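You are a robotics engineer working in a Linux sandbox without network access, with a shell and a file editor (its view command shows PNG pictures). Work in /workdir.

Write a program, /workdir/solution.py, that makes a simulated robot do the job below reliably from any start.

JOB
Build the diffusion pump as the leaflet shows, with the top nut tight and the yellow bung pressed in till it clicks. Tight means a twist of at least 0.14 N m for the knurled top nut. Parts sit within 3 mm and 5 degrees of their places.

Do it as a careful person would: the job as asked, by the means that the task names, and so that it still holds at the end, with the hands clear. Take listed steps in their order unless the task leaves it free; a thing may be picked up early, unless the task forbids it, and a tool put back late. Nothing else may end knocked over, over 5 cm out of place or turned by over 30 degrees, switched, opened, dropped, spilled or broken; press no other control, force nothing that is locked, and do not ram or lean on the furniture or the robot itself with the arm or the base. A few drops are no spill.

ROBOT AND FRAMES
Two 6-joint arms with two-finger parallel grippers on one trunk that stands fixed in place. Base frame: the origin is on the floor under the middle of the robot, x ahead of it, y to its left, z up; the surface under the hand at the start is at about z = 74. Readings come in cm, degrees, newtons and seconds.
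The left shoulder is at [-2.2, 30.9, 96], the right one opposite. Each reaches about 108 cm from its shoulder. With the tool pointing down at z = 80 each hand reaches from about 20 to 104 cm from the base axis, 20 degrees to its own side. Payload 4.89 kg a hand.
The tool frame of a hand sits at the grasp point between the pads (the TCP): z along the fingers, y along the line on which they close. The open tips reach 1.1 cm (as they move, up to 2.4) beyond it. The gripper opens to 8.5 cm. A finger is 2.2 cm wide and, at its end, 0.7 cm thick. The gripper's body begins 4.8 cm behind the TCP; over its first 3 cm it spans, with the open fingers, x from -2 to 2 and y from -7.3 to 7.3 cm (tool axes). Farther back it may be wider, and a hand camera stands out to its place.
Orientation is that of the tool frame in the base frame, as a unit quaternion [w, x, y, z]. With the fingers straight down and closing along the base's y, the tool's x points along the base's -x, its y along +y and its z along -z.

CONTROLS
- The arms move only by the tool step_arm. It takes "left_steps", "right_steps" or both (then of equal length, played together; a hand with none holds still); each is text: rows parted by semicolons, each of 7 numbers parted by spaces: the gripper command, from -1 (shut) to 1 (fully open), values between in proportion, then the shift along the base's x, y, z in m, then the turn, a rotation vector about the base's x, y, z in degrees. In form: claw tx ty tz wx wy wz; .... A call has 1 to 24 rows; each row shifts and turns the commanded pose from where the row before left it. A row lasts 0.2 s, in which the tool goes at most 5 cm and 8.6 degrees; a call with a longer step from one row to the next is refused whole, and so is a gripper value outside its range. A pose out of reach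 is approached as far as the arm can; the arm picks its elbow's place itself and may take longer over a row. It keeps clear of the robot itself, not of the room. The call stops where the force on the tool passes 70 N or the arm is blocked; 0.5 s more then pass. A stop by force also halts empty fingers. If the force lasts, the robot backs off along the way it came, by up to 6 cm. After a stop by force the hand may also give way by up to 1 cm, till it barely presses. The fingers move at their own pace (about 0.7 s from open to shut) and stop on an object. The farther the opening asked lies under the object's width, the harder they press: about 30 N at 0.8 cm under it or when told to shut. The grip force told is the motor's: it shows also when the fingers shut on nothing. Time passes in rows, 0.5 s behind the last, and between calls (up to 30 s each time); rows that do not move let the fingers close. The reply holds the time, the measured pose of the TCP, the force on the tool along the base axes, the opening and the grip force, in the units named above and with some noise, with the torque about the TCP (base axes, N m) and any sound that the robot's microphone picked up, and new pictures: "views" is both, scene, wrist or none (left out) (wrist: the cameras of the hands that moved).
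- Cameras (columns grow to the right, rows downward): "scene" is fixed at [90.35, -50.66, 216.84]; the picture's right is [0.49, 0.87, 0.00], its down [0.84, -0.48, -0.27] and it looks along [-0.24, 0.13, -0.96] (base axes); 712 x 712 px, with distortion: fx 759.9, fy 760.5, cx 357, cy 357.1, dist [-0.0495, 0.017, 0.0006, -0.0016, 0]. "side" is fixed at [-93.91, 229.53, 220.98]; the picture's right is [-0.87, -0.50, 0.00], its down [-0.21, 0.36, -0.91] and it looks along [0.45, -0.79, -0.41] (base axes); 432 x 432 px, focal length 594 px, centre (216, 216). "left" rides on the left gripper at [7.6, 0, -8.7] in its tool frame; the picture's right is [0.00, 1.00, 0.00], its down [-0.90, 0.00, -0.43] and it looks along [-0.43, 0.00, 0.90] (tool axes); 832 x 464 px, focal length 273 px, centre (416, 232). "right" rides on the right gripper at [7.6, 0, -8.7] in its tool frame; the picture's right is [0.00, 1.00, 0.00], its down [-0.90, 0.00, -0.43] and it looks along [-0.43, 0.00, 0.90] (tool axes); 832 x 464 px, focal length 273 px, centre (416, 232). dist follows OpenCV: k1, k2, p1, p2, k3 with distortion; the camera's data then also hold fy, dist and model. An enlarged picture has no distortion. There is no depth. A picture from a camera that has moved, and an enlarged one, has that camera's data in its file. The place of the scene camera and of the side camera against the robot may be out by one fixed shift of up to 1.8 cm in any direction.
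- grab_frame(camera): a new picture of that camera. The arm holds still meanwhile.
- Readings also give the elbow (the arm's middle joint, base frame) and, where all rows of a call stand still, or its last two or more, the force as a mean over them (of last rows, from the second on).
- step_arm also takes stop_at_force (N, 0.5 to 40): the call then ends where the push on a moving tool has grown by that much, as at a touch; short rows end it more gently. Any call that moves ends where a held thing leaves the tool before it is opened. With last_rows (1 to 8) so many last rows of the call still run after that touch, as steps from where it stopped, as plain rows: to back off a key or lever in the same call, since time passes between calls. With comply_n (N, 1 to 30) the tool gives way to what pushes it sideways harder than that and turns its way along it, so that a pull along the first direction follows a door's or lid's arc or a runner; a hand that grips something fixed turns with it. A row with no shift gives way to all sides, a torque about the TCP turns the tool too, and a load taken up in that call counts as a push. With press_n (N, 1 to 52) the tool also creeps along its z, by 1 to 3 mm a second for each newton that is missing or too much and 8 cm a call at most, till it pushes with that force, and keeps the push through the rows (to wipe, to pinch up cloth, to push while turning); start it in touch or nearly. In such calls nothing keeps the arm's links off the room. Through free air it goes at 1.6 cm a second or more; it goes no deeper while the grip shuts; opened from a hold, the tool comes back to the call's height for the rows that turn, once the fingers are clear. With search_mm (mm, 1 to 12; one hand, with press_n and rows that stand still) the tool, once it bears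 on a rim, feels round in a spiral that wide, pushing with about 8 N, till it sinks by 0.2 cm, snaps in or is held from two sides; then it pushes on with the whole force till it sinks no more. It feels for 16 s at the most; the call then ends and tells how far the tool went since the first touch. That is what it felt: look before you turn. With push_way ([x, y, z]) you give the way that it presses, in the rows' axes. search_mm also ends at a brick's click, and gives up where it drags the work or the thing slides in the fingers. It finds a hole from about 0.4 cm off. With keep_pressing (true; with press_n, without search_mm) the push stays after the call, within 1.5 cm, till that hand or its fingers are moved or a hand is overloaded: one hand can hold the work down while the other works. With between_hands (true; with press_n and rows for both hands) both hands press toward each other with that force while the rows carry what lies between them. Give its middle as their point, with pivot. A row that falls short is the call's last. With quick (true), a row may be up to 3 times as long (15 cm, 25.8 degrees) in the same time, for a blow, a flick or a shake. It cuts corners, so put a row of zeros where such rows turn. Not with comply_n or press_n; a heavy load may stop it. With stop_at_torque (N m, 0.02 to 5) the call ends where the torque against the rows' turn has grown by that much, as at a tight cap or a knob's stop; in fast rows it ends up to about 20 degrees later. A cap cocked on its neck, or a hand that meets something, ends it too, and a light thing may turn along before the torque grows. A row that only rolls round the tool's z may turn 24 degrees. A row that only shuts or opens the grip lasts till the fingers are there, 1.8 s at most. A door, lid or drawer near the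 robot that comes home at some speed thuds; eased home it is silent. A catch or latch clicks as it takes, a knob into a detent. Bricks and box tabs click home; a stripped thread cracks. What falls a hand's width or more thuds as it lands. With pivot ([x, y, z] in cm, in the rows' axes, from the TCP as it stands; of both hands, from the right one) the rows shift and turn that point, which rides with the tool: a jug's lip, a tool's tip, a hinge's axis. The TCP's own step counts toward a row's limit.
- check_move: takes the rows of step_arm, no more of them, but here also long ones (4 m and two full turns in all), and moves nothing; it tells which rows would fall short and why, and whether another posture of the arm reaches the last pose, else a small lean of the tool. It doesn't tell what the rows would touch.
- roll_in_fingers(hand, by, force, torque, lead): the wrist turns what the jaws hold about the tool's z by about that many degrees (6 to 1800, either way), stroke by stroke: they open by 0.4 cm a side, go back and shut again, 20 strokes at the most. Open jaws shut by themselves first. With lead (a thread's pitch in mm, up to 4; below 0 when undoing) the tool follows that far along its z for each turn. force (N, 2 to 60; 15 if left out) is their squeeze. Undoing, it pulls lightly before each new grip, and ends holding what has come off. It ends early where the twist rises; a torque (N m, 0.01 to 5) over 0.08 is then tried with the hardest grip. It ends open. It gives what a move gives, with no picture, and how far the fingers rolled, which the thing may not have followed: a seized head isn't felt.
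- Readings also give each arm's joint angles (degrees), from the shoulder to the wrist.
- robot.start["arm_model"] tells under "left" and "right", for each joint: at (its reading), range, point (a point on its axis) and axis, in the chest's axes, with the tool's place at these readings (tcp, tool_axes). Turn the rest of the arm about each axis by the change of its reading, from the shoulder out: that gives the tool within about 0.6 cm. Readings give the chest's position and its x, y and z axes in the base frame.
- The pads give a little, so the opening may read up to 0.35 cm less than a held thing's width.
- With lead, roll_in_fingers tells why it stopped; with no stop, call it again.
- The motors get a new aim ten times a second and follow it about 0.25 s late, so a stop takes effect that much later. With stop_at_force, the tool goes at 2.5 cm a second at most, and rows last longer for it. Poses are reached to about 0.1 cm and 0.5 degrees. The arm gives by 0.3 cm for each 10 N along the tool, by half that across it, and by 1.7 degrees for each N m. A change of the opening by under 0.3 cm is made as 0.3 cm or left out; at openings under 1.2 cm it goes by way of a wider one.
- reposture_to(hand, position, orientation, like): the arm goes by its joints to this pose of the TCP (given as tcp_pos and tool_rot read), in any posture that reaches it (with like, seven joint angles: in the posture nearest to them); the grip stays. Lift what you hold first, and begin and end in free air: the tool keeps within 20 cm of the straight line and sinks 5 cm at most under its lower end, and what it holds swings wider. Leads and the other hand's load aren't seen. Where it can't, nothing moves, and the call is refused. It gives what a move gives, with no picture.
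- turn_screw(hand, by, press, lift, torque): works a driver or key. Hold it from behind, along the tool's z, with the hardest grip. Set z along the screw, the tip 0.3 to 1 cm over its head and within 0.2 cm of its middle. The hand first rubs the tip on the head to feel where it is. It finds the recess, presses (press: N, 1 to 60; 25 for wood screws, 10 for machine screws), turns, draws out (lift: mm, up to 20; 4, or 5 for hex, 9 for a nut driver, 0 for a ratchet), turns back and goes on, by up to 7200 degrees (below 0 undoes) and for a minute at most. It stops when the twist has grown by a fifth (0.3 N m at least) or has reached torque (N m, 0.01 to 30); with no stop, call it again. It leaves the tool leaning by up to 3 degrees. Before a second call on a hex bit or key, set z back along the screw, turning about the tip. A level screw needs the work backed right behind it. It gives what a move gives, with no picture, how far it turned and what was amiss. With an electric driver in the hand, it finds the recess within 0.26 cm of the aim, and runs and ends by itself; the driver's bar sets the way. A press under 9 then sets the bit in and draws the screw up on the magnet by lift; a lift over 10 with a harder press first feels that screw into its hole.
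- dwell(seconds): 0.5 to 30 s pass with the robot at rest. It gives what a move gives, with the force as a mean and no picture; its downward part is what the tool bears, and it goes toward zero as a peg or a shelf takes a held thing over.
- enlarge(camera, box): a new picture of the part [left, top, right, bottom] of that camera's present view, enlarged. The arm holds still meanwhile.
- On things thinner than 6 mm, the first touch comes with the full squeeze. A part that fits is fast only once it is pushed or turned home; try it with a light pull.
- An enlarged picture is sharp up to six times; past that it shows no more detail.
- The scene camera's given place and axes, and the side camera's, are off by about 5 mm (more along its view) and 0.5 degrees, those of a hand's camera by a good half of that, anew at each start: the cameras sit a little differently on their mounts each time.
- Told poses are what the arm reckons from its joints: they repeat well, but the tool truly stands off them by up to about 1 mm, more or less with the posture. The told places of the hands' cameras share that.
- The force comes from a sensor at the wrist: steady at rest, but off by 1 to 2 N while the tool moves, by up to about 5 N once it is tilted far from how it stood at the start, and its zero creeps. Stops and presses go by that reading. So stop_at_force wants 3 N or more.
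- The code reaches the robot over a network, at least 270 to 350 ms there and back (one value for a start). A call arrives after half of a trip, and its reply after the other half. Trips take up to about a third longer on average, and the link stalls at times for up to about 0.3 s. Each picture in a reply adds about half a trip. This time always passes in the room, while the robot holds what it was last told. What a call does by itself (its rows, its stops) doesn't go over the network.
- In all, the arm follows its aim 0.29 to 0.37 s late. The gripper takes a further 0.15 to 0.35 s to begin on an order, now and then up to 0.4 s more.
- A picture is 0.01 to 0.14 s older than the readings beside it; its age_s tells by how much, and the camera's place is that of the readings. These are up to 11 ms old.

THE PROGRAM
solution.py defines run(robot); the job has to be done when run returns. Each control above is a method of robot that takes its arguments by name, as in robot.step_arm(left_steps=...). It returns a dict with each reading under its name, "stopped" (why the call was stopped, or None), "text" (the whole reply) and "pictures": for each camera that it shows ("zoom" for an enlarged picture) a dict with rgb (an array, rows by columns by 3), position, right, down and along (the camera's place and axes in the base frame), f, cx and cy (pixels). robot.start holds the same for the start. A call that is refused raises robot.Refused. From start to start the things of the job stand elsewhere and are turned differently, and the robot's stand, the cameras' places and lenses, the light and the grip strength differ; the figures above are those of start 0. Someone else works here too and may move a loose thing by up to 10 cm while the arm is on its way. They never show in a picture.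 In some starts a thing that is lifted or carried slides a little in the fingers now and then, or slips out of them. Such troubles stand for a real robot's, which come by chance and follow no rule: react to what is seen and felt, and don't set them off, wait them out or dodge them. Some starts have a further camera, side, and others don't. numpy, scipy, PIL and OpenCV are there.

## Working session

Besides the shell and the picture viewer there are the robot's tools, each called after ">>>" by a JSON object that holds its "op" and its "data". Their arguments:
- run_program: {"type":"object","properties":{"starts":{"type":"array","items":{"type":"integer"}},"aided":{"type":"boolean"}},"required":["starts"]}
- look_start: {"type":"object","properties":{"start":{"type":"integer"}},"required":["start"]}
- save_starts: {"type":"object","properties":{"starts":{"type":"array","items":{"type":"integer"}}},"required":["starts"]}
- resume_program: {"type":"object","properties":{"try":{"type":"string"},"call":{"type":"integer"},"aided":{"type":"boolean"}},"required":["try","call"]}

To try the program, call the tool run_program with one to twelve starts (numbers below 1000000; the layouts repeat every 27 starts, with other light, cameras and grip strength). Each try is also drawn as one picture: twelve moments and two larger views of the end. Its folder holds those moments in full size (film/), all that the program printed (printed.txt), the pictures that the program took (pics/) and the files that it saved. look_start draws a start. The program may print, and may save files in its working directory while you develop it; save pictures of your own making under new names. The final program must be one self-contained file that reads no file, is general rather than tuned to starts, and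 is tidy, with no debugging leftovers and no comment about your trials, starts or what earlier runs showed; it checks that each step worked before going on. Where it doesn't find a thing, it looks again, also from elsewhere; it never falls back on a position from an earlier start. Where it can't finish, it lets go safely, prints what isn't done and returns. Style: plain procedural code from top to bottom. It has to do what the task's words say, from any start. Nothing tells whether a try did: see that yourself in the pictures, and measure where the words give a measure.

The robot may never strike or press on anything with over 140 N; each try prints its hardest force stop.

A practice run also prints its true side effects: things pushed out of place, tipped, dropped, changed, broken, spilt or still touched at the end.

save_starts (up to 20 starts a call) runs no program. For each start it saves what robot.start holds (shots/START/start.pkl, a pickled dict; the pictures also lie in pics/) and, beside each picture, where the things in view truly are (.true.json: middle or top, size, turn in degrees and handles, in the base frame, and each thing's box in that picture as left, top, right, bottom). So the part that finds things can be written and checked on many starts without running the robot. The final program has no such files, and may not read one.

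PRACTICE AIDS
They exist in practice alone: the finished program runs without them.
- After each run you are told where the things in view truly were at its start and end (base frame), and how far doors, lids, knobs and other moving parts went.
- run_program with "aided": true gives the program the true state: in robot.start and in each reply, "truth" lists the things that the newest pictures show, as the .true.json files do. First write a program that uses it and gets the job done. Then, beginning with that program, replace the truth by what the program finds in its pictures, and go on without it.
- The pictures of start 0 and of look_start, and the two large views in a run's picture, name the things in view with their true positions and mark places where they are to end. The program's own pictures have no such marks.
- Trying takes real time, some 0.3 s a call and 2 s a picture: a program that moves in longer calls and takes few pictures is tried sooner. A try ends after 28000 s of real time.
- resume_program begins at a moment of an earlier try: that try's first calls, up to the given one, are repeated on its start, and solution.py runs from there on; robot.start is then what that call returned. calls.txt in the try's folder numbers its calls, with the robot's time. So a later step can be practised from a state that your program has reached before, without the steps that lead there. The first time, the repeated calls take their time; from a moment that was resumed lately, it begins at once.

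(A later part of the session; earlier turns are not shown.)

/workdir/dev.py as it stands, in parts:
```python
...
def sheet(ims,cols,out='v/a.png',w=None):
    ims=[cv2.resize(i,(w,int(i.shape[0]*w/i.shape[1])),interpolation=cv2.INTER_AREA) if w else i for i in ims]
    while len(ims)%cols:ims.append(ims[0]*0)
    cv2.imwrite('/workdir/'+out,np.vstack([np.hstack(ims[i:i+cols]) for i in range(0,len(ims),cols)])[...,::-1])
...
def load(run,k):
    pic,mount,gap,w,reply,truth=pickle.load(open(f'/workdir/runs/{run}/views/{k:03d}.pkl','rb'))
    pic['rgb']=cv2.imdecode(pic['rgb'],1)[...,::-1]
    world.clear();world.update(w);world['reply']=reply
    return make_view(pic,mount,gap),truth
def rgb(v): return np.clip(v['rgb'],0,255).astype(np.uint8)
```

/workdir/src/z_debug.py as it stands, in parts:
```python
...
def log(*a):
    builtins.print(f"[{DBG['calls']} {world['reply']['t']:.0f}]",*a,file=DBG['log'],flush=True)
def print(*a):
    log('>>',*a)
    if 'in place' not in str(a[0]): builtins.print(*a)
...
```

```bash
cd /workdir && cat src/f_handle.py src/g_build.py; cat src/z_debug.py mk.sh
```

```text
# ---------------------------------------------------------------- picking up and setting down

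def grip_poses(hand, name, place, leans):
    """The poses at which the hand can grip a part that lies at this place."""
    poses = poses_toward(hand, place[0] + TIP_LEVEL[name] * UP, leans)
    sine = np.sin(np.radians(poses[:, 4:]))
    poses[:, :3] += 1.1 * abs(sine) * UP + 0.8 * sine * heading(poses[:, 3])
    return backed_off(poses, finger_reach(WIDTH[name]))


def approach_room(hand, poses, gap, name):
    """The least room on the way down to each pose and up again."""
    way = [backed_off(poses, back, rise) for back in (0, 1.5, 3.5, 6, HOVER) for rise in (0, LIFT)]
    return clearance(hand, way, gap, without=name).min(0)


def choose_grip(name):
    """The hand, pose and opening that suit the part best: the right hand from straight above, if it can."""
    place = world["loose"][name]
    choices = []
    for hand, leans, extra in (("right", (0,), 0), ("right", (15, 30, 45, -15, -30, -45), 60), ("left", (0, 15, 30, 45, -30, -45), 150)):
        if choices and min(choices, key=lambda choice: choice[0])[0] < extra:
            break
        poses = grip_poses(hand, name, place, leans)
        blind = ~in_sight(backed_off(poses, HOVER), middle_of(name, place), name)
        for slack in (2.4, 1.3):
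            gap = min(WIDTH[name] + slack, OPEN)
            room = approach_room(hand, poses, gap, name)
            cost = (extra + 50 * np.maximum(1.3 - room, 0) + 12 * (2.4 - slack) + 150 * blind
                    + abs(poses[:, 4]) + abs(poses[:, 3]) / 10)
            choices += [(cost[index], hand, poses[index], gap) for index in np.flatnonzero(room > 0.15)]
    return min(choices, key=lambda choice: choice[0])[1:] if choices else None


def hover_over(name):
    """Brings a hand over the part and measures it there. Gives the hand and its pose for the grip."""
    for _ in range(5):
        survey([name])
        if name not in world["loose"]:
            raise Trouble("it is nowhere to be seen")
        choice = choose_grip(name)
        if choice is None:
            raise Trouble("no hand can get at it")
        hand, pose, gap = choice
        planned = world["loose"][name]
        use(hand)
        set_gap(hand, gap)
        travel(hand, backed_off(pose, HOVER))
        scan(hand)
        if name not in world["loose"] or not measure(hand, name, world["loose"][name]):
            world["loose"].pop(name, None)
            world["last seen"][name] = planned[0]
            continue
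        shift = world["loose"][name][0] - planned[0]
        pose = pose + np.r_[shift, 0, 0]
        if np.linalg.norm(shift) < 1.2 and approach_room(hand, pose[None], gap, name)[0] > 0.05:
            return hand, pose
    raise Trouble("it could not be made out from close by")


def pick_up(name):
    """Grips the part and lifts it. Gives the hand that holds it."""
    hand, pose = hover_over(name)
    foot, axis = world["loose"][name]
    glide(hand, backed_off(pose, HOVER))
    touched = feel_to(hand, backed_off(pose, 0.8), 5) or feel_to(hand, pose, 5, 0.2)
    if touched and np.linalg.norm(pose_of(hand)[:3] - pose[:3]) > 0.25:
        glide(hand, backed_off(pose, HOVER), 0.5)
        raise Trouble("the fingers met something on the way down")
    opening = gap_of(hand)
    set_gap(hand, 0)
    if abs(gap_of(hand) - WIDTH[name] + 0.05) > 0.3:
        found = gap_of(hand)
        set_gap(hand, opening)
        glide(hand, backed_off(pose, HOVER), 0.5)
        raise Trouble(f"the fingers shut to {found:.1f} cm, which is not its width")
    position, axes = measured(hand)
    world["held"][hand] = name, (foot - position) @ axes * [1, 0, 1], axis @ axes
    del world["loose"][name]
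    glide(hand, backed_off(pose, 0, LIFT), 0.4)
    glide(hand, backed_off(pose, HOVER, LIFT), 0.6)
    return hand


def measure_held(hand):
    """Finds how the part sits in the fingers now."""
    name, foot, axis = world["held"][hand]
    position, axes = measured(hand)
    place = position + axes @ foot, axes @ axis
    if name == "barrel":
        view = close_up(hand, place[0] + 9.5 * place[1], 15)
    else:
        view = close_up(hand, middle_of(name, place), 2 * RADIUS[name] + 3)
    shifts, nod = np.pad(axes.T, ((0, 0), (0, 3))), np.r_[0, 0, 0, 3 * axes[:, 1]]
    _, steady = search(view, name, [place], grid((0.4, 0.04), (0.2, 0.04)) @ axes.T, 0.05)
    steady_score, steady = refine(view, name, steady, shifts[:2])
    pivot = position + axes[:, 2] * (finger_reach(WIDTH[name]) - 0.7)
    tilts = [turn(angle * axes[:, 1]) for angle in np.arange(-36, 37, 3 if name == "barrel" else 6)]
    _, slid = search(view, name, [(pivot + tilt @ (place[0] - pivot), tilt @ place[1]) for tilt in tilts],
                     grid((1.5, 0.1), (0.15 if world["mount"][hand].any() else 0.6, 0.15), (1.6, 0.16)) @ axes.T, 0.1)
    score, slid = max((refine(view, name, start, np.vstack([shifts, nod]), (8, 5, 3, 2)) for start in (steady, slid)),
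                      key=lambda fit: fit[0])
    moved = abs((slid[0] - steady[0]) @ axes[:, 2]) > 0.22 or angle_between(slid[1], steady[1]) > (0.7 if name == "barrel" else 2.5)
    if not (score > steady_score + 0.12 or moved and score > steady_score):
        score, slid = steady_score, steady
    if score < 0.3:
        raise Trouble("it can't be made out in the fingers")
    world["held"][hand] = name, (slid[0] - position) @ axes, slid[1] @ axes


def carrying(hand, point, yaw=None):
    """The poses, or the one at this yaw, at which the held part stands upright with its foot at the point."""
    _, foot, axis = world["held"][hand]
    lean = np.degrees(np.arctan2(-axis[0], -axis[2]))
    poses = poses_toward(hand, point, [lean]) if yaw is None else np.r_[point, yaw, lean]
    poses[..., :3] -= tool_axes(poses) @ foot
    return poses


def free_spot(hand, name):
    """A spot and a yaw at which the hand can stand the part where the right hand can take it from above."""
    spots = to_base(world["bench"], grid((18, 3), (36, 3)) + [30, BENCH_SIZE[1] / 2, 0])
    spots = spots[free_space(spots + UP) > RADIUS[name] + 5]
    ways = np.linalg.norm(spots - pose_of(hand)[:3], axis=1) + 1.5 * np.linalg.norm(spots - on_axis(BENCH_Z), axis=1)
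    for spot in spots[np.argsort(ways)]:
        regrips = grip_poses("right", name, (spot, UP), (0,))
        if (approach_room("right", regrips, OPEN, name) > 1.5).sum() >= 6:
            poses = carrying(hand, spot)
            cost = np.where(approach_room(hand, poses, OPEN, name) > 1.5, abs(poses[:, 3] - pose_of(hand)[3]), np.inf)
            if np.isfinite(cost.min()):
                return spot, poses[cost.argmin(), 3]
    raise Trouble("there is no free spot to stand it on")


def set_down(hand):
    """Stands the held part on a free spot of the bench and lets go."""
    name = world["held"][hand][0]
    spot, yaw = free_spot(hand, name)
    travel(hand, backed_off(carrying(hand, spot, yaw), HOVER, LIFT))
    try:
        measure_held(hand)
    except Trouble as trouble:
        print(f"{name}: {trouble}")
    glide(hand, carrying(hand, spot + 2 * LIFT * UP, yaw), 0.6)
    if not feel_to(hand, carrying(hand, spot + 1.0 * UP, yaw), 4):
        feel_to(hand, carrying(hand, spot - 1.0 * UP, yaw), 4, 0.12)
    set_gap(hand, WIDTH[name] + 2.4)
    world["loose"][name] = spot, UP
    glide(hand, backed_off(pose_of(hand), HOVER), 0.6)


# ---------------------------------------------------------------- building

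def entry_height(name):
    """The height at which the part's foot first meets the pump."""
    return max([BENCH_Z + ROD_TOP] + [SEAT[built] + HEIGHT[built] for built in world["built"]])


def lowest_foot(name):
    """How low the hand takes the part's foot: to its seat, its thread or its catch, unless the palm would meet the rod."""
    if name == "top nut":
        return BENCH_Z + ROD_TOP - 0.5
    if name == "bung":
        return entry_height(name) - 0.1
    palm_limit = BENCH_Z + ROD_TOP - 4.3 - (carrying("right", on_axis(0), 0)[2])
    return max(SEAT[name], palm_limit)


def held_foot():
    position, axes = measured("right")
    return position + axes @ world["held"]["right"][1]


def choose_yaw(name):
    """The yaw at which the hand has room to lower the part on to the pump, as near to straight ahead as may be."""
    heights = np.linspace(lowest_foot(name), entry_height(name) + 3, 6)
    poses = np.stack([carrying("right", on_axis(z)) for z in heights])
    stack, world["built"], boiler = world["built"], [], world.pop("boiler")
    room = clearance("right", poses, min(WIDTH[name] + 1.4, OPEN)).min(0)
    world["built"], world["boiler"] = stack, boiler
    if room.max() < 0.3:
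        raise Trouble("there is no room for the hand over the pump")
    return poses[0, (abs(poses[0, :, 3]) / 10 + 50 * np.maximum(1.5 - room, 0)).argmin(), 3]


def lower_on(name):
    """Lowers the held part over the rod, feeling for the pump, until it is as low as the hand can take it."""
    entry = entry_height(name)
    yaw = choose_yaw(name)
    travel("right", carrying("right", on_axis(entry + 3), yaw))
    for ahead, aside in ((0, 0), (0, 0), (0.15, 0), (-0.15, 0), (0, 0.13), (0, -0.13), (0.28, 0), (-0.28, 0)):
        measure_held("right")
        _, foot, axis = world["held"]["right"]
        if angle_between(axis, -UP) > 20 or abs(foot[0]) > 1.5 + 0.2 * HEIGHT[name]:
            raise Trouble("it has slid too far in the fingers")
        lowest = lowest_foot(name)
        shift = ahead * heading(yaw) + aside * heading(yaw + 90)
        glide("right", carrying("right", on_axis(entry + 0.9) + shift, yaw), 0.4)
        stages = [(entry - 0.7, 0.13), (lowest + 0.6, 0.5), (lowest - 0.3, 0.13)]
        for z, step in stages:
            z = max(z, lowest - 0.3)
            if z < held_foot()[2] - 0.05 and feel_to("right", carrying("right", on_axis(z) + shift, yaw), 5, step):
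                break
        if held_foot()[2] < lowest + (0.2 if name == "top nut" else 0.35):
            return
        print(f"{name}: caught {held_foot()[2] - lowest:.2f} cm too high")
        glide("right", carrying("right", on_axis(entry + 3) + shift, yaw), 0.4)
    raise Trouble("it does not go on")


def tighten_nut():
    """Rolls the nut down its thread until the twist has risen to the torque."""
    pose = np.r_[held_foot() * UP + on_axis(TIP_LEVEL["top nut"] + finger_reach(WIDTH["top nut"])), pose_of("right")[3], 0]
    set_gap("right", WIDTH["top nut"] + 0.9)
    glide("right", pose, 0.3)
    for _ in range(6):
        reply = call("roll_in_fingers", hand="right", by=1800, lead=NUT_PITCH_MM, torque=NUT_TORQUE, force=20)
        if "torque asked for" in str(reply["stopped"]):
            return
    raise Trouble("it did not come tight")


def press_bung():
    """Presses the bung in until it clicks."""
    for force in (35, 45, 52):
        reply = call("step_arm", right_steps=";".join(["-1 0 0 0 0 0 0"] * 8), press_n=force, push_way=[0, 0, -1])
        if "snap" in reply["text"] or "click" in reply["text"]:
            return
    raise Trouble("it did not click")


def let_go(name):
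    """Opens the fingers and lifts the hand off the pump."""
    set_gap("right", WIDTH[name] + 1.4)
    pose = pose_of("right")
    glide("right", np.r_[pose[:2], max(entry_height(name), SEAT[name] + HEIGHT[name]) + 6.5, pose[3:]], 0.6)
    set_gap("right", OPEN)


def height_on_pump(name):
    """How far over its seat the picture shows the part on the pump's axis; None where it is not seen there."""
    seat = on_axis(SEAT[name])
    view = close_up("right", seat + 0.8 * HEIGHT[name] * UP, 15 if name == "barrel" else 2 * RADIUS[name] + 3.5)
    score, place = search(view, name, [(seat, UP)], grid((0.08, 0.04), (0.08, 0.04), (1.5, 0.05)), 0.04)
    return place[0][2] - seat[2] if score > 0.45 and colour_fits(view, name, place) else None


def install(name):
    """Puts the part from the right hand in its place and checks it there."""
    lower_on(name)
    try:
        if name == "top nut":
            tighten_nut()
        if name == "bung":
            press_bung()
    finally:
        let_go(name)
    error = height_on_pump(name)
    if error is None or abs(error) > 0.3:
        world["last seen"][name] = on_axis(BENCH_Z)
        raise Trouble("it is not seen in its place")
    world["built"].append(name)


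def fit_part(name):
    """Takes one part from the bench to its place, beginning anew after a mishap."""
    for _ in range(8):
        try:
            for hand in ("left", "right"):
                if world["held"][hand]:
                    set_down(hand)
            hand = pick_up(name)
            if hand == "right" and angle_between(world["held"][hand][2], -UP) < 2:
                install(name)
                return
        except Trouble as trouble:
            print(f"{name}: {trouble}")
            if "nowhere" in str(trouble):
                break
    raise Trouble(f"the {name} could not be fitted")


def withdraw():
    """Stands down whatever is held and takes both hands away from the bench."""
    for hand in ("left", "right"):
        if world["held"][hand]:
            set_down(hand)
        travel(hand, REST[hand])


def run(robot):
    hands = ("left", "right")
    world.update({"robot": robot, "reply": robot.start, "built": [], "loose": {}, "last seen": {},
                  "held": dict.fromkeys(hands), "claw": dict.fromkeys(hands, 1.0),
                  "mount": dict.fromkeys(hands, np.zeros(6))})
    try:
        learn_cell()
        survey(PARTS)
        for name in PARTS:
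            fit_part(name)
            print(f"{name}: in place")
    except (Trouble, robot.Refused) as trouble:
        print(f"Stopped: {trouble}. Not done: {', '.join(name for name in PARTS if name not in world['built'])}.")
    try:
        if "bench" in world:
            withdraw()
    except (Trouble, robot.Refused) as trouble:
        print(f"The hands could not be withdrawn: {trouble}.")


# ---- debug layer
import pickle, time, os, builtins
np.set_printoptions(precision=2, suppress=True, linewidth=200)
NM={'splash plate':'splash plate','large chimney':'large chimney','large jet skirt':'large skirt','medium chimney':'medium chimney','medium jet skirt':'medium skirt','small chimney':'small chimney','small jet skirt':'small skirt','copper cold cap':'cold cap','pump barrel':'barrel','knurled top nut':'top nut','inlet bung':'bung'}
DBG={'truth':{},'n':0,'log':open('log.txt','w'),'calls':0}
def log(*a):
    builtins.print(f"[{DBG['calls']} {world['reply']['t']:.0f}]",*a,file=DBG['log'],flush=True)
def print(*a):
    log('>>',*a)
    if 'in place' not in str(a[0]): builtins.print(*a)
def tr(name):
    t=DBG['truth'].get(name); return '' if t is None else f"TRUE {t['centre']} {t['tilt']}"
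class Spy:
    def __init__(s,r): s.r=r;s.start=r.start;s.Refused=r.Refused
    def __getattr__(s,k):
        def f(**kw):
            r=getattr(s.r,k)(**kw);DBG['calls']+=1
            for t in r.get('truth',[]) or []:
                n=NM.get(t['name'],t['name']);o=DBG['truth'].get(n)
                held=[h[0] for h in world['held'].values() if h]
                if o and n not in held and n!=DBG.get('part') and np.linalg.norm(np.subtract(o['centre'],t['centre']))>.3 and n not in world['built']: log('   truth moved',n,o['centre'],t['centre'],t['tilt'])
                DBG['truth'][n]=t
            heard=[l for l in r['text'].split('\n') if l.startswith('heard')]
            if r.get('stopped') or heard: log('   ',k,str(r.get('stopped')).replace('the force on the tool changed by as much as was asked','FORCE').split('; the commanded')[0],heard,r.get('right_tcp_pos'),r.get('right_ft_force'),r.get('right_torque'),r.get('right_finger_gap'))
            return r
        return f
_make_view=make_view
def make_view(picture,mount,gap):
    v=_make_view(picture,mount,gap);DBG['n']+=1;v['id']=DBG['n'];DBG['view']=v
    os.makedirs('views',exist_ok=True)
    pic={k:(cv2.imencode('.jpg',x[...,::-1],[1,96])[1] if k=='rgb' else x) for k,x in picture.items()}
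    pickle.dump((pic,mount,gap,{k:x for k,x in world.items() if k not in('robot','solids','reply')},{k:x for k,x in world['reply'].items() if k not in('pictures','text','arm_model')},dict(DBG['truth'])),open(f"views/{DBG['n']:03d}.pkl",'wb'))
    return v
def wrap(fn,after):
    g=globals();f=g[fn]
    def w(*a,**k):
        r=f(*a,**k);after(r,*a,**k);return r
    g[fn]=w
SC=[]
wrap('refine',lambda r,v,n,*a,**k:SC.append((round(float(r[0]),2),n)))
def sc(top=3):
    s=sorted(SC,reverse=True)[:top] if top else list(SC);SC.clear();return f"v{DBG['n']} "+' '.join(f'{n}:{x}' for x,n in s)
wrap('fit_borders',lambda r,*a:log('borders',r[0],round(r[1],2)))
wrap('fit_mount',lambda r,*a:log('mount',r[0],r[1][-1],np.array(r[2]),sc()))
wrap('measure_boiler',lambda r,*a:log('boiler',world['boiler']))
wrap('recognise',lambda r,h,p,*a:log('  recognise',h,p,r,sc(),*((world['loose'][r][0],tr(r)) if r else ())))
wrap('choose_grip',lambda r,n:log('grip',n,r))
wrap('look_at',lambda r,*a:log('look',pose_of(a[0]),r))
def _held(r,h):
    n,f,a=world['held'][h];p,A=measured(h)
    log('  held',n,f-[0,0,TIP_LEVEL[n]+finger_reach(WIDTH[n])],'tilt',round(float(np.degrees(np.arctan2(-a[0],-a[2]))),1),sc(0),'mid',p+A@(f+a*HEIGHT[n]/2),tr(n),'gap',gap_of(h))
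wrap('measure_held',_held)
wrap('lower_on',lambda r,n:log('  lowered',n,held_foot(),round(lowest_foot(n),2),world['reply']['right_ft_force']))
LAST={}
wrap('search',lambda r,*a:LAST.update(s=round(float(r[0]),2)))
wrap('height_on_pump',lambda r,n:log('  seat',n,r if r is None else round(r,2),LAST['s'],sc(),tr(n)))
wrap('set_down',lambda r,h:log('  set down',pose_of(h)))
_fit=fit_part
def fit_part(n):
    DBG['part']=n;return _fit(n)
_run=run
def run(robot):
    t=time.time();_run(Spy(robot));builtins.print('built',len(world['built']),'t',world['reply']['t'],'views',DBG['n'],'real',round(time.time()-t))
#!/bin/sh
cd /workdir
if [ "$1" = final ]; then cat src/[a-y]_*.py > solution.py; else cat src/[a-z]_*.py > solution.py; fi
python3 -m py_compile solution.py && wc -l solution.py
```

```bash
cd /workdir && cat dev.py; ls runs/011_start4; grep -B2 "caught" runs/011_start{4,13,27}/log.txt | grep -v "^--" | cut -c1-260
```

```text
import glob,pickle,numpy as np,cv2,time
np.set_printoptions(precision=3,suppress=True,linewidth=200)
exec(''.join(open(f).read() for f in sorted(glob.glob('/workdir/src/[a-y]_*.py'))))
def draw(view,name,place,im=None,col=(255,0,255)):
    if im is None:
        im=np.clip(view['rgb'],0,255).astype(np.uint8);im[view['open']==0]//=2
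    P,_,_=outline(name,place,view['eye'])
    for u in project(view,P+place[0]): cv2.circle(im,tuple(np.round(u).astype(int)),1,col,-1)
    return im
def sheet(ims,cols,out='v/a.png',w=None):
    ims=[cv2.resize(i,(w,int(i.shape[0]*w/i.shape[1])),interpolation=cv2.INTER_AREA) if w else i for i in ims]
    while len(ims)%cols:ims.append(ims[0]*0)
    cv2.imwrite('/workdir/'+out,np.vstack([np.hstack(ims[i:i+cols]) for i in range(0,len(ims),cols)])[...,::-1])
NM={'splash plate':'splash plate','large chimney':'large chimney','large jet skirt':'large skirt','medium chimney':'medium chimney','medium jet skirt':'medium skirt','small chimney':'small chimney','small jet skirt':'small skirt','copper cold cap':'cold cap','pump barrel':'barrel','knurled top nut':'top nut','inlet bung':'bung'}
def load(run,k):
    pic,mount,gap,w,reply,truth=pickle.load(open(f'/workdir/runs/{run}/views/{k:03d}.pkl','rb'))
    pic['rgb']=cv2.imdecode(pic['rgb'],1)[...,::-1]
    world.clear();world.update(w);world['reply']=reply
    return make_view(pic,mount,gap),truth
def rgb(v): return np.clip(v['rgb'],0,255).astype(np.uint8)
calls.txt
film
film.png
log.txt
pics
printed.txt
solution.py
views
runs/011_start4/log.txt-[64 115]   held large chimney [0.02 0.11 0.01] tilt -0.2 v28 large chimney:0.67 large chimney:0.77 large chimney:0.77 mid [ 71.56 -30.68  92.03] TRUE [71.7, -30.8, 92.0] 0 gap 3.61
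runs/011_start4/log.txt-[67 120]     step_arm stopped in row 9 (right hand): FORCE [] [71.59, -30.91, 87.35] [-0.5, -0.2, -1.4] [-0.03, -0.05, -0.02] 3.61
runs/011_start4/log.txt:[67 123] >> large chimney: caught 3.85 cm too high
runs/011_start4/log.txt-[69 125]   held large chimney [ 0.06  0.08 -0.11] tilt -0.0 v29 large chimney:0.61 large chimney:0.77 large chimney:0.77 mid [ 71.59 -30.8   92.06] TRUE [71.7, -30.9, 92.0] 1 gap 3.61
runs/011_start4/log.txt-[71 127]     step_arm stopped in row 9 (right hand): FORCE [] [71.65, -30.9, 90.97] [-0.6, 0.1, 0.0] [-0.05, 0.0, 0.01] 3.61
runs/011_start4/log.txt:[71 130] >> large chimney: caught 7.47 cm too high
runs/011_start4/log.txt-[73 132]   held large chimney [ 0.1   0.07 -0.11] tilt -0.0 v30 large chimney:0.79 large chimney:0.83 large chimney:0.83 mid [ 71.51 -30.82  91.99] TRUE [71.7, -30.9, 91.9] 1 gap 3.61
runs/011_start4/log.txt-[75 134]     step_arm stopped in row 10 (right hand): FORCE [] [71.81, -30.92, 91.11] [-0.6, 0.5, 1.0] [-0.06, -0.05, 0.01] 3.61
runs/011_start4/log.txt:[75 137] >> large chimney: caught 7.61 cm too high
runs/011_start4/log.txt-[175 331]   held small chimney [-0.09  0.08  0.02] tilt -0.1 v54 small chimney:0.58 small chimney:0.67 small chimney:0.67 mid [ 71.65 -30.72  91.83] TRUE [71.7, -30.8, 91.8] 0 gap 1.76
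runs/011_start4/log.txt-[178 336]     step_arm stopped in row 4 (right hand): FORCE [] [71.54, -30.98, 89.18] [0.0, 0.0, 0.1] [-0.04, 0.0, -0.01] 1.76
runs/011_start4/log.txt:[178 338] >> small chimney: caught 2.12 cm too high
runs/011_start4/log.txt-[202 382]   held small skirt [ 0.06  0.12 -0.04] tilt -0.0 v59 small skirt:0.69 small skirt:0.84 small skirt:0.85 mid [ 71.54 -30.83  91.65] TRUE [71.7, -31.0, 91.6] 1 gap 3.0
runs/011_start4/log.txt-[205 388]     step_arm stopped in row 3 (right hand): FORCE [] [71.62, -30.96, 89.33] [-0.1, 0.2, -0.3] [-0.04, -0.02, 0.02] 3.0
runs/011_start4/log.txt:[205 390] >> small skirt: caught 1.65 cm too high
runs/011_start4/log.txt-[207 391]   held small skirt [ 0.09  0.09 -0.04] tilt -0.0 v60 small skirt:0.87 small skirt:0.89 small skirt:0.89 mid [ 71.52 -30.84  91.55] TRUE [71.7, -31.0, 91.4] 1 gap 3.0
runs/011_start4/log.txt-[210 397]     step_arm stopped in row 3 (right hand): FORCE [] [71.62, -30.95, 89.34] [-0.3, 0.0, 0.5] [-0.03, -0.03, -0.02] 3.0
runs/011_start4/log.txt:[210 398] >> small skirt: caught 1.66 cm too high
runs/011_start4/log.txt-[212 400]   held small skirt [ 0.05  0.09 -0.04] tilt -0.0 v61 small skirt:0.87 small skirt:0.89 small skirt:0.89 mid [ 71.61 -30.87  91.54] TRUE [71.8, -31.0, 91.4] 1 gap 3.0
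runs/011_start4/log.txt-[215 406]     step_arm stopped in row 3 (right hand): FORCE [] [71.8, -30.86, 89.45] [-0.3, 0.3, 0.8] [-0.06, -0.04, 0.0] 3.0
runs/011_start4/log.txt:[215 408] >> small skirt: caught 1.77 cm too high
runs/011_start13/log.txt-[94 167]   held large chimney [ 0.06  0.03 -0.13] tilt -0.2 v47 large chimney:0.64 large chimney:0.77 large chimney:0.77 mid [ 71.6  -35.94  92.12] TRUE [71.6, -36.0, 92.0] 0 gap 3.56
runs/011_start13/log.txt-[96 169]     step_arm stopped in row 13 (right hand): FORCE [] [71.73, -35.92, 90.32] [-0.1, -0.5, 0.3] [0.1, 0.1, 0.01] 3.56
runs/011_start13/log.txt:[96 173] >> large chimney: caught 6.82 cm too high
runs/011_start13/log.txt-[200 388]   held small chimney [ 0.06 -0.01 -0.19] tilt -0.6 v69 small chimney:0.51 small chimney:0.64 small chimney:0.62 mid [ 71.61 -35.94  92.01] TRUE [71.6, -36.0, 91.9] 0 gap 1.76
runs/011_start13/log.txt-[202 390]     step_arm stopped in row 11 (right hand): FORCE [] [71.76, -35.89, 90.51] [0.8, 1.4, 1.0] [-0.2, 0.14, 0.01] 1.76
runs/011_start13/log.txt:[202 393] >> small chimney: caught 3.66 cm too high
runs/011_start13/log.txt-[204 395]   held small chimney [ 0.02 -0.02 -0.19] tilt -0.6 v70 small chimney:0.66 small chimney:0.67 small chimney:0.67 mid [ 71.73 -35.89  91.77] TRUE [71.8, -35.9, 91.7] 1 gap 1.76
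runs/011_start13/log.txt-[206 397]     step_arm stopped in row 11 (right hand): FORCE [] [71.75, -35.91, 90.48] [0.0, 1.2, 0.4] [-0.15, 0.11, 0.01] 1.76
runs/011_start13/log.txt:[206 400] >> small chimney: caught 3.63 cm too high
runs/011_start13/log.txt-[208 402]   held small chimney [ 0.02  0.   -0.19] tilt -0.6 v71 small chimney:0.65 small chimney:0.67 small chimney:0.66 mid [ 71.71 -35.9   91.85] TRUE [71.7, -36.0, 91.7] 1 gap 1.76
runs/011_start13/log.txt-[210 405]     step_arm stopped in row 10 (right hand): FORCE [] [71.92, -35.94, 90.66] [0.4, 0.2, 1.9] [-0.02, 0.04, 0.0] 1.76
runs/011_start13/log.txt:[210 407] >> small chimney: caught 3.81 cm too high
runs/011_start27/log.txt-[53 97]   held splash plate [ 0.03 -0.05 -0.06] tilt -0.6 v29 splash plate:0.57 splash plate:0.79 splash plate:0.79 mid [ 66.65 -31.19  91.33] TRUE [66.6, -31.1, 91.3] 0 gap 4.39
runs/011_start27/log.txt-[56 103]     step_arm stopped in row 4 (right hand): FORCE [] [66.7, -31.14, 88.57] [0.0, 0.5, -1.1] [-0.02, -0.01, -0.01] 4.39
runs/011_start27/log.txt:[56 104] >> splash plate: caught 5.07 cm too high
runs/011_start27/log.txt-[80 150]   held large chimney [ 0.09 -0.02 -0.14] tilt -0.0 v34 large chimney:0.69 large chimney:0.86 large chimney:0.86 mid [ 66.54 -31.17  92.12] TRUE [66.6, -31.0, 92.0] 0 gap 3.52
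runs/011_start27/log.txt-[83 156]     step_arm stopped in row 4 (right hand): FORCE [] [66.76, -31.13, 89.4] [-0.4, 0.4, -1.0] [-0.01, 0.04, 0.01] 3.52
runs/011_start27/log.txt:[83 158] >> large chimney: caught 5.90 cm too high
runs/011_start27/log.txt-[85 160]   held large chimney [ 0.12 -0.02 -0.14] tilt -0.0 v35 large chimney:0.84 large chimney:0.84 large chimney:0.84 mid [ 66.65 -31.15  92.07] TRUE [66.7, -31.0, 92.0] 1 gap 3.52
runs/011_start27/log.txt-[88 166]     step_arm stopped in row 13 (right hand): FORCE [] [66.75, -31.1, 84.14] [-0.3, 0.6, -0.8] [-0.01, 0.02, -0.02] 3.52
runs/011_start27/log.txt:[88 170] >> large chimney: caught 0.64 cm too high
runs/011_start27/log.txt-[90 172]   held large chimney [ 0.11 -0.04 -0.14] tilt -0.0 v36 large chimney:0.78 large chimney:0.82 large chimney:0.82 mid [ 66.76 -31.22  92.05] TRUE [66.8, -31.1, 91.9] 1 gap 3.52
runs/011_start27/log.txt-[92 175]     step_arm stopped in row 11 (right hand): FORCE [] [66.85, -31.09, 90.94] [0.1, 0.3, -0.8] [-0.04, 0.02, -0.01] 3.52
runs/011_start27/log.txt:[92 178] >> large chimney: caught 7.44 cm too high
runs/011_start27/log.txt-[201 398]   held small chimney [ 0.1  -0.05 -0.17] tilt -0.2 v62 small chimney:0.58 small chimney:0.7 small chimney:0.69 mid [ 66.62 -31.24  91.89] TRUE [66.6, -31.1, 91.8] 0 gap 1.72
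runs/011_start27/log.txt-[204 404]     step_arm stopped in row 4 (right hand): FORCE [] [66.74, -31.1, 89.13] [0.1, 0.0, -0.1] [0.01, 0.02, -0.01] 1.72
runs/011_start27/log.txt:[204 406] >> small chimney: caught 2.27 cm too high
runs/011_start27/log.txt-[206 408]   held small chimney [ 0.1  -0.04 -0.17] tilt -0.2 v63 small chimney:0.72 small chimney:0.72 small chimney:0.71 mid [ 66.66 -31.17  91.76] TRUE [66.7, -31.0, 91.6] 1 gap 1.72
runs/011_start27/log.txt-[209 414]     step_arm stopped in row 4 (right hand): FORCE [] [66.74, -31.09, 89.11] [-1.4, 0.8, 1.5] [0.04, 0.09, 0.0] 1.72
runs/011_start27/log.txt:[209 416] >> small chimney: caught 2.25 cm too high
runs/011_start27/log.txt-[211 418]   held small chimney [ 0.08 -0.09 -0.17] tilt -0.2 v64 small chimney:0.72 small chimney:0.72 small chimney:0.71 mid [ 66.79 -31.19  91.79] TRUE [66.8, -31.0, 91.7] 1 gap 1.72
runs/011_start27/log.txt-[213 420]     step_arm stopped in row 11 (right hand): FORCE [] [66.86, -31.08, 90.6] [-0.5, 0.4, 0.6] [-0.07, 0.05, -0.02] 1.72
runs/011_start27/log.txt:[213 423] >> small chimney: caught 3.74 cm too high
```

```bash
cd /workdir && sed -n '/^\[12[0-9] /,/^\[20[0-9] /p' runs/011_start10/log.txt | cut -c1-230 | head -60; echo; grep -n "medium skirt\|medium jet" runs/011_start10/printed.txt | head; ls runs/011_start10 runs/011_start10/film
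```

```text
[121 239]   seat medium chimney 0.1 0.78 v39  TRUE [76.6, -30.9, 82.4] 0
[121 239] >> medium chimney: in place
[121 239] grip medium skirt ('right', array([ 61.09, -31.72,  76.44,   0.  ,   0.  ]), 6.199999999999999)
[125 244]   recognise right [ 61.09 -31.72  74.75] medium skirt v41 medium skirt:0.81 small chimney:0.42 small skirt:0.38 [ 61.09 -31.68  74.  ] TRUE [61.1, -31.6, 74.7] 0
[133 262]     step_arm stopped in row 6 (right hand): the held thing left the tool ['heard: thud'] [72.44, -31.19, 94.55] [-0.1, 0.4, 0.9] [-0.04, -0.03, 0.02] 1.92
[133 263] >> medium skirt: it slipped out of the fingers
[134 265] look [ 64.19 -31.22 104.9    0.23  15.06] True
[136 265]   recognise right [ 63.94 -30.11  75.2 ] cold cap v43 cold cap:0.6 small skirt:0.44 medium skirt:0.38 [ 63.87 -30.1   74.  ] TRUE [65.0, -46.6, 74.8] 0
[137 265]   recognise right [ 64.99 -46.58  75.2 ] cold cap v44 cold cap:0.87 small skirt:0.33 medium skirt:0.15 [ 65.02 -46.65  74.  ] TRUE [65.0, -46.6, 74.8] 0
[138 269] look [ 74.55 -30.72 105.99  -0.11  -0.11] True
[140 269]   recognise right [ 63.87 -30.12  75.2 ] medium skirt v46 small skirt:0.57 cold cap:0.52 medium skirt:0.45 [ 63.83 -30.11  74.  ] TRUE [63.9, -30.0, 74.7] 180
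[140 269] grip medium skirt ('right', array([ 63.83, -30.11,  76.44,   7.5 ,   0.  ]), 6.199999999999999)
[144 276]   recognise right [ 51.12 -13.33  75.2 ] None v48 top nut:0.11 small chimney:0.11 cold cap:0.08
[145 276]   recognise right [ 63.83 -30.11  74.75] cold cap v49 cold cap:0.6 medium skirt:0.32 top nut:0.31 [ 63.9  -30.08  74.  ] TRUE [65.0, -46.6, 74.8] 0
[146 280] look [ 63.8  -30.07 105.93  -0.23   0.34] True
[148 280]   recognise right [ 65.04 -46.55  75.2 ] cold cap v51 cold cap:0.86 small skirt:0.35 medium skirt:0.16 [ 65.05 -46.61  74.  ] TRUE [65.0, -46.6, 74.8] 0
[149 280]   recognise right [ 63.94 -30.06  75.2 ] cold cap v52 cold cap:0.66 small skirt:0.52 medium skirt:0.38 [ 63.89 -30.08  74.  ] TRUE [65.0, -46.6, 74.8] 0
[150 284] look [ 74.65 -30.81 106.06  -0.12  -0.46] True
[152 284]   recognise right [ 65.06 -46.59  75.2 ] cold cap v54 cold cap:0.93 small skirt:0.31 medium skirt:0.16 [ 65.04 -46.65  74.  ] TRUE [65.0, -46.6, 74.8] 0
[153 284]   recognise right [ 63.9  -30.13  75.2 ] medium skirt v55 small skirt:0.56 cold cap:0.5 medium skirt:0.45 [ 63.84 -30.13  74.  ] TRUE [63.9, -30.0, 74.7] 180
[153 284] grip medium skirt ('right', array([ 63.84, -30.13,  76.44,   7.5 ,   0.  ]), 6.199999999999999)
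[157 290]   recognise right [ 51.06 -13.56  75.2 ] None v57 top nut:0.12 small chimney:0.12 small skirt:0.08
[158 290]   recognise right [ 63.84 -30.13  74.75] cold cap v58 cold cap:0.58 medium skirt:0.3 top nut:0.29 [ 63.88 -30.07  74.  ] TRUE [65.0, -46.6, 74.8] 0
[159 295] look [ 63.87 -30.12 106.06   0.34   0.11] True
[161 295]   recognise right [ 65.04 -46.56  75.2 ] cold cap v60 cold cap:0.87 small skirt:0.32 top nut:0.21 [ 65.07 -46.64  74.  ] TRUE [65.0, -46.6, 74.8] 0
[162 295]   recognise right [ 63.96 -30.08  75.2 ] cold cap v61 cold cap:0.66 small skirt:0.51 medium skirt:0.38 [ 63.91 -30.09  74.  ] TRUE [65.0, -46.6, 74.8] 0
[163 299] look [ 74.57 -30.76 105.96  -0.11   0.  ] True
[165 299]   recognise right [ 65.07 -46.58  75.2 ] cold cap v63 cold cap:0.93 small skirt:0.33 medium skirt:0.17 [ 65.03 -46.65  74.  ] TRUE [65.0, -46.6, 74.8] 0
[166 299]   recognise right [ 63.88 -30.12  75.2 ] medium skirt v64 small skirt:0.55 cold cap:0.49 medium skirt:0.45 [ 63.82 -30.13  74.  ] TRUE [63.9, -30.0, 74.7] 180
[166 299] grip medium skirt ('right', array([ 63.82, -30.13,  76.44,   7.5 ,   0.  ]), 6.199999999999999)
[170 305]   recognise right [ 51.17 -13.36  75.2 ] None v66 small chimney:0.18 top nut:0.13 small skirt:0.1
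[171 305]   recognise right [ 63.82 -30.13  74.75] cold cap v67 cold cap:0.57 small chimney:0.36 medium skirt:0.33 [ 63.89 -30.08  74.  ] TRUE [65.0, -46.6, 74.8] 0
[172 310] look [ 63.82 -30.07 105.93   0.46   0.34] True
[174 310]   recognise right [ 65.04 -46.55  75.2 ] cold cap v69 cold cap:0.86 small skirt:0.35 top nut:0.17 [ 65.04 -46.62  74.  ] TRUE [65.0, -46.6, 74.8] 0
[175 310]   recognise right [ 63.95 -30.06  75.2 ] cold cap v70 cold cap:0.67 small skirt:0.53 medium skirt:0.39 [ 63.89 -30.08  74.  ] TRUE [65.0, -46.6, 74.8] 0
[176 313] look [ 74.63 -30.74 106.    -0.    -0.23] True
[178 313]   recognise right [ 65.04 -46.63  75.2 ] cold cap v72 cold cap:0.92 small skirt:0.29 small chimney:0.15 [ 65.02 -46.69  74.  ] TRUE [65.0, -46.6, 74.8] 0
[179 313]   recognise right [ 63.86 -30.12  75.2 ] medium skirt v73 small skirt:0.56 cold cap:0.51 medium skirt:0.46 [ 63.82 -30.14  74.  ] TRUE [63.9, -30.0, 74.7] 180
[179 313] grip medium skirt ('right', array([ 63.82, -30.14,  76.44,   7.5 ,   0.  ]), 6.199999999999999)
[183 320]   recognise right [ 51.18 -13.42  75.2 ] None v75 top nut:0.13 small chimney:0.08 medium skirt:0.06
[184 320]   recognise right [ 63.82 -30.14  74.75] cold cap v76 cold cap:0.58 small skirt:0.3 medium skirt:0.29 [ 63.88 -30.07  74.  ] TRUE [65.0, -46.6, 74.8] 0
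[185 324] look [ 63.82 -30.19 106.02  -0.11  -0.11] True
[187 324]   recognise right [ 65.01 -46.54  75.2 ] cold cap v78 cold cap:0.84 small skirt:0.34 small chimney:0.16 [ 65.06 -46.6   74.  ] TRUE [65.0, -46.6, 74.8] 0
[188 324]   recognise right [ 63.95 -30.06  75.2 ] cold cap v79 cold cap:0.68 small skirt:0.51 medium skirt:0.41 [ 63.9  -30.06  74.  ] TRUE [65.0, -46.6, 74.8] 0
[189 328] look [ 74.59 -30.7  105.97  -0.    -0.11] True
[191 328]   recognise right [ 65.07 -46.59  75.2 ] cold cap v81 cold cap:0.93 small skirt:0.32 medium skirt:0.14 [ 65.03 -46.66  74.  ] TRUE [65.0, -46.6, 74.8] 0
[192 328]   recognise right [ 63.88 -30.12  75.2 ] medium skirt v82 small skirt:0.57 cold cap:0.49 medium skirt:0.48 [ 63.83 -30.12  74.  ] TRUE [63.9, -30.0, 74.7] 180
[192 328] grip medium skirt ('right', array([ 63.83, -30.12,  76.44,   7.5 ,   0.  ]), 6.199999999999999)
[196 334]   recognise right [ 51.02 -13.57  75.2 ] None v84 top nut:0.1 small skirt:0.09 small chimney:0.09
[197 334]   recognise right [ 63.83 -30.12  74.75] cold cap v85 cold cap:0.59 small chimney:0.33 medium skirt:0.32 [ 63.9  -30.06  74.  ] TRUE [65.0, -46.6, 74.8] 0
[197 334] >> medium skirt: it could not be made out from close by
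[198 339] look [ 63.77 -30.14 106.     0.11  -0.23] True
[200 339]   recognise right [ 65.04 -46.56  75.2 ] cold cap v87 cold cap:0.86 small skirt:0.36 top nut:0.19 [ 65.06 -46.61  74.  ] TRUE [65.0, -46.6, 74.8] 0

1:medium skirt: it slipped out of the fingers
2:medium skirt: it could not be made out from close by
3:medium skirt: it could not be made out from close by
4:medium skirt: it could not be made out from close by
5:medium skirt: it could not be made out from close by
6:medium skirt: it could not be made out from close by
7:medium skirt: it could not be made out from close by
8:medium skirt: it could not be made out from close by
9:Stopped: the medium skirt could not be fitted. Not done: medium skirt, small chimney, small skirt, top nut, cold cap, barrel, bung.
runs/011_start10:
calls.txt
film
film.png
log.txt
pics
printed.txt
solution.py
views

runs/011_start10/film:
00_0s.png
01_41s.png
02_90s.png
03_132s.png
04_196s.png
05_311s.png
06_437s.png
07_676s.png
08_789s.png
09_926s.png
10_1139s.png
11_1280s.png
```

```bash
cd /workdir && cat > t12.py <<'E'
from dev import *
v,t=load('011_start10',44);print(t['medium skirt']);print(t.keys())
s=pickle.load(open(sorted(glob.glob('shots/*/start.pkl'))[0],'rb'))
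for h in('right','left'):
    for j in s['arm_model'][h]['joints'] if 'joints' in s['arm_model'][h] else s['arm_model'][h]: print(h,j)
ims=[rgb(load('011_start10',k)[0]) for k in (43,49,44)]
for l in open('runs/011_start11/log.txt'):
    if 'recognise' in l and int(l[1:].split()[0]) in range(130,150): print(l[:170].rstrip())
E
python3 t12.py; grep recognise runs/011_start10/log.txt | head -14 | cut -c1-150
```

```text
{'name': 'medium jet skirt', 'centre': [63.9, -30.0, 74.7], 'size': [3.8, 3.8, 1.5], 'yaw': 139.0, 'tilt': 180, 'foot_top_z': [74.0, 75.5]}
dict_keys(['splash plate', 'large chimney', 'large skirt', 'medium chimney', 'medium skirt', 'small chimney', 'small skirt', 'cold cap', 'barrel', 'top nut', 'bung', 'cap', 'lab bottle', 'diffusion pump leaflet', 'steel parts dish', 'box file'])
right at
right range
right point
right axis
right slides
right tcp
right tool_axes
left at
left range
left point
left axis
left slides
left tcp
left tool_axes
[135 249]   recognise right [ 71.85 -12.76  75.2 ] None v46 medium chimney:0.25 cold cap:0.25 small chimney:0.22
[138 252]   recognise right [ 71.87 -12.76  75.2 ] None v48 cold cap:0.24 small chimney:0.22 medium chimney:0.22
[141 256]   recognise right [ 71.97 -12.11  75.2 ] None v50 medium chimney:0.28 small skirt:0.27 top nut:0.23
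[144 262]   recognise right [ 71.72 -13.22  75.2 ] None v52 cold cap:0.17 small skirt:0.16 medium chimney:0.16
[149 274]   recognise right [ 71.42 -13.26  75.2 ] None v55 small skirt:0.17 medium chimney:0.17 cold cap:0.15
[19 35]   recognise right [97.99  3.6  75.2 ] None v10 top nut:0.35 splash plate:0.35 small chimney:0.33
[20 35]   recognise right [ 79.46 -72.76  75.2 ] large skirt v11 large skirt:0.94 small chimney:0.38 top nut:0.37 [ 79.66 -73.28  74.  ] TRUE [79.5, -
[21 35]   recognise right [59.91 -9.9  75.2 ] splash plate v12 splash plate:0.8 small chimney:0.41 medium chimney:0.38 [59.86 -9.66 74.  ] TRUE [60.0,
[22 35]   recognise right [85.5  -0.35 75.2 ] large chimney v13 large chimney:0.8 medium skirt:0.46 top nut:0.33 [84.93 -1.31 74.  ] TRUE [85.0, -1.4,
[23 35]   recognise right [ 61.19 -31.67  75.2 ] medium skirt v14 medium skirt:0.88 small chimney:0.6 small skirt:0.46 [ 61.09 -31.72  74.  ] TRUE [61
[24 35]   recognise right [ 65.06 -46.58  75.2 ] cold cap v15 cold cap:0.93 small skirt:0.29 large chimney:0.19 [ 65.03 -46.66  74.  ] TRUE [65.0, -46
[25 35]   recognise right [ 71.35 -16.15  75.2 ] small skirt v16 small skirt:0.89 small chimney:0.58 medium skirt:0.4 [ 71.35 -15.93  74.  ] TRUE [71.
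[26 35]   recognise right [ 85.32 -11.82  75.2 ] medium chimney v17 medium chimney:0.85 top nut:0.4 small chimney:0.37 [ 84.8  -12.32  74.  ] TRUE [84
[27 35]   recognise right [ 75.18 -64.89  75.2 ] top nut v18 top nut:0.78 small chimney:0.29 bung:0.28 [ 75.2  -64.94  74.  ] TRUE [75.1, -64.8, 74.6]
[28 35]   recognise right [ 65.16 -23.5   75.2 ] small chimney v19 small chimney:0.79 top nut:0.43 small skirt:0.41 [ 65.21 -23.69  74.  ] TRUE [65.3,
[31 47]   recognise right [ 97.04 -63.2   75.2 ] bung v21 bung:0.87 small skirt:0.38 small chimney:0.36 [ 97.32 -63.2   74.  ] TRUE [97.3, -63.2, 75.2
[34 53]   recognise right [96.4   1.57 80.2 ] barrel v23 barrel:0.88 [96.4   1.65 74.  ] TRUE [96.3, 1.6, 80.2] 0
[38 59]   recognise right [59.86 -9.66 74.45] splash plate v25 splash plate:0.81 small chimney:0.37 top nut:0.33 [59.95 -9.59 74.  ] TRUE [60.0, -9.6,
[59 102]   recognise right [84.93 -1.31 75.2 ] large chimney v29 large chimney:0.85 top nut:0.29 small chimney:0.28 [85.01 -1.38 74.  ] TRUE [85.0, -1
```

```bash
cd /workdir && cat > t12.py <<'E'
from dev import *
s=pickle.load(open(sorted(glob.glob('shots/*/start.pkl'))[0],'rb'))
print(s['arm_model']['right']['range'],s['arm_model']['right']['at'])
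ims=[rgb(load('011_start10',k)[0]) for k in (43,49,12,13,17,19,18,21)]+[rgb(load('011_start11',k)[0]) for k in (46,48,50,52)]
print(ims[0].shape)
sheet([i[:,i.shape[1]//5:-i.shape[1]//5] for i in ims],4,w=480)
E
python3 t12.py
```

```text
[[-170.0, 170.0], [-95.0, 112.0], [0.0, 0.0], [2.0, 164.0], [-66.0, 273.0], [-170.0, 170.0], [-175.0, 175.0]] [-32.92, -26.37, 0.0, 124.93, 98.54, 90.01, -32.95]
(464, 832, 3)
```

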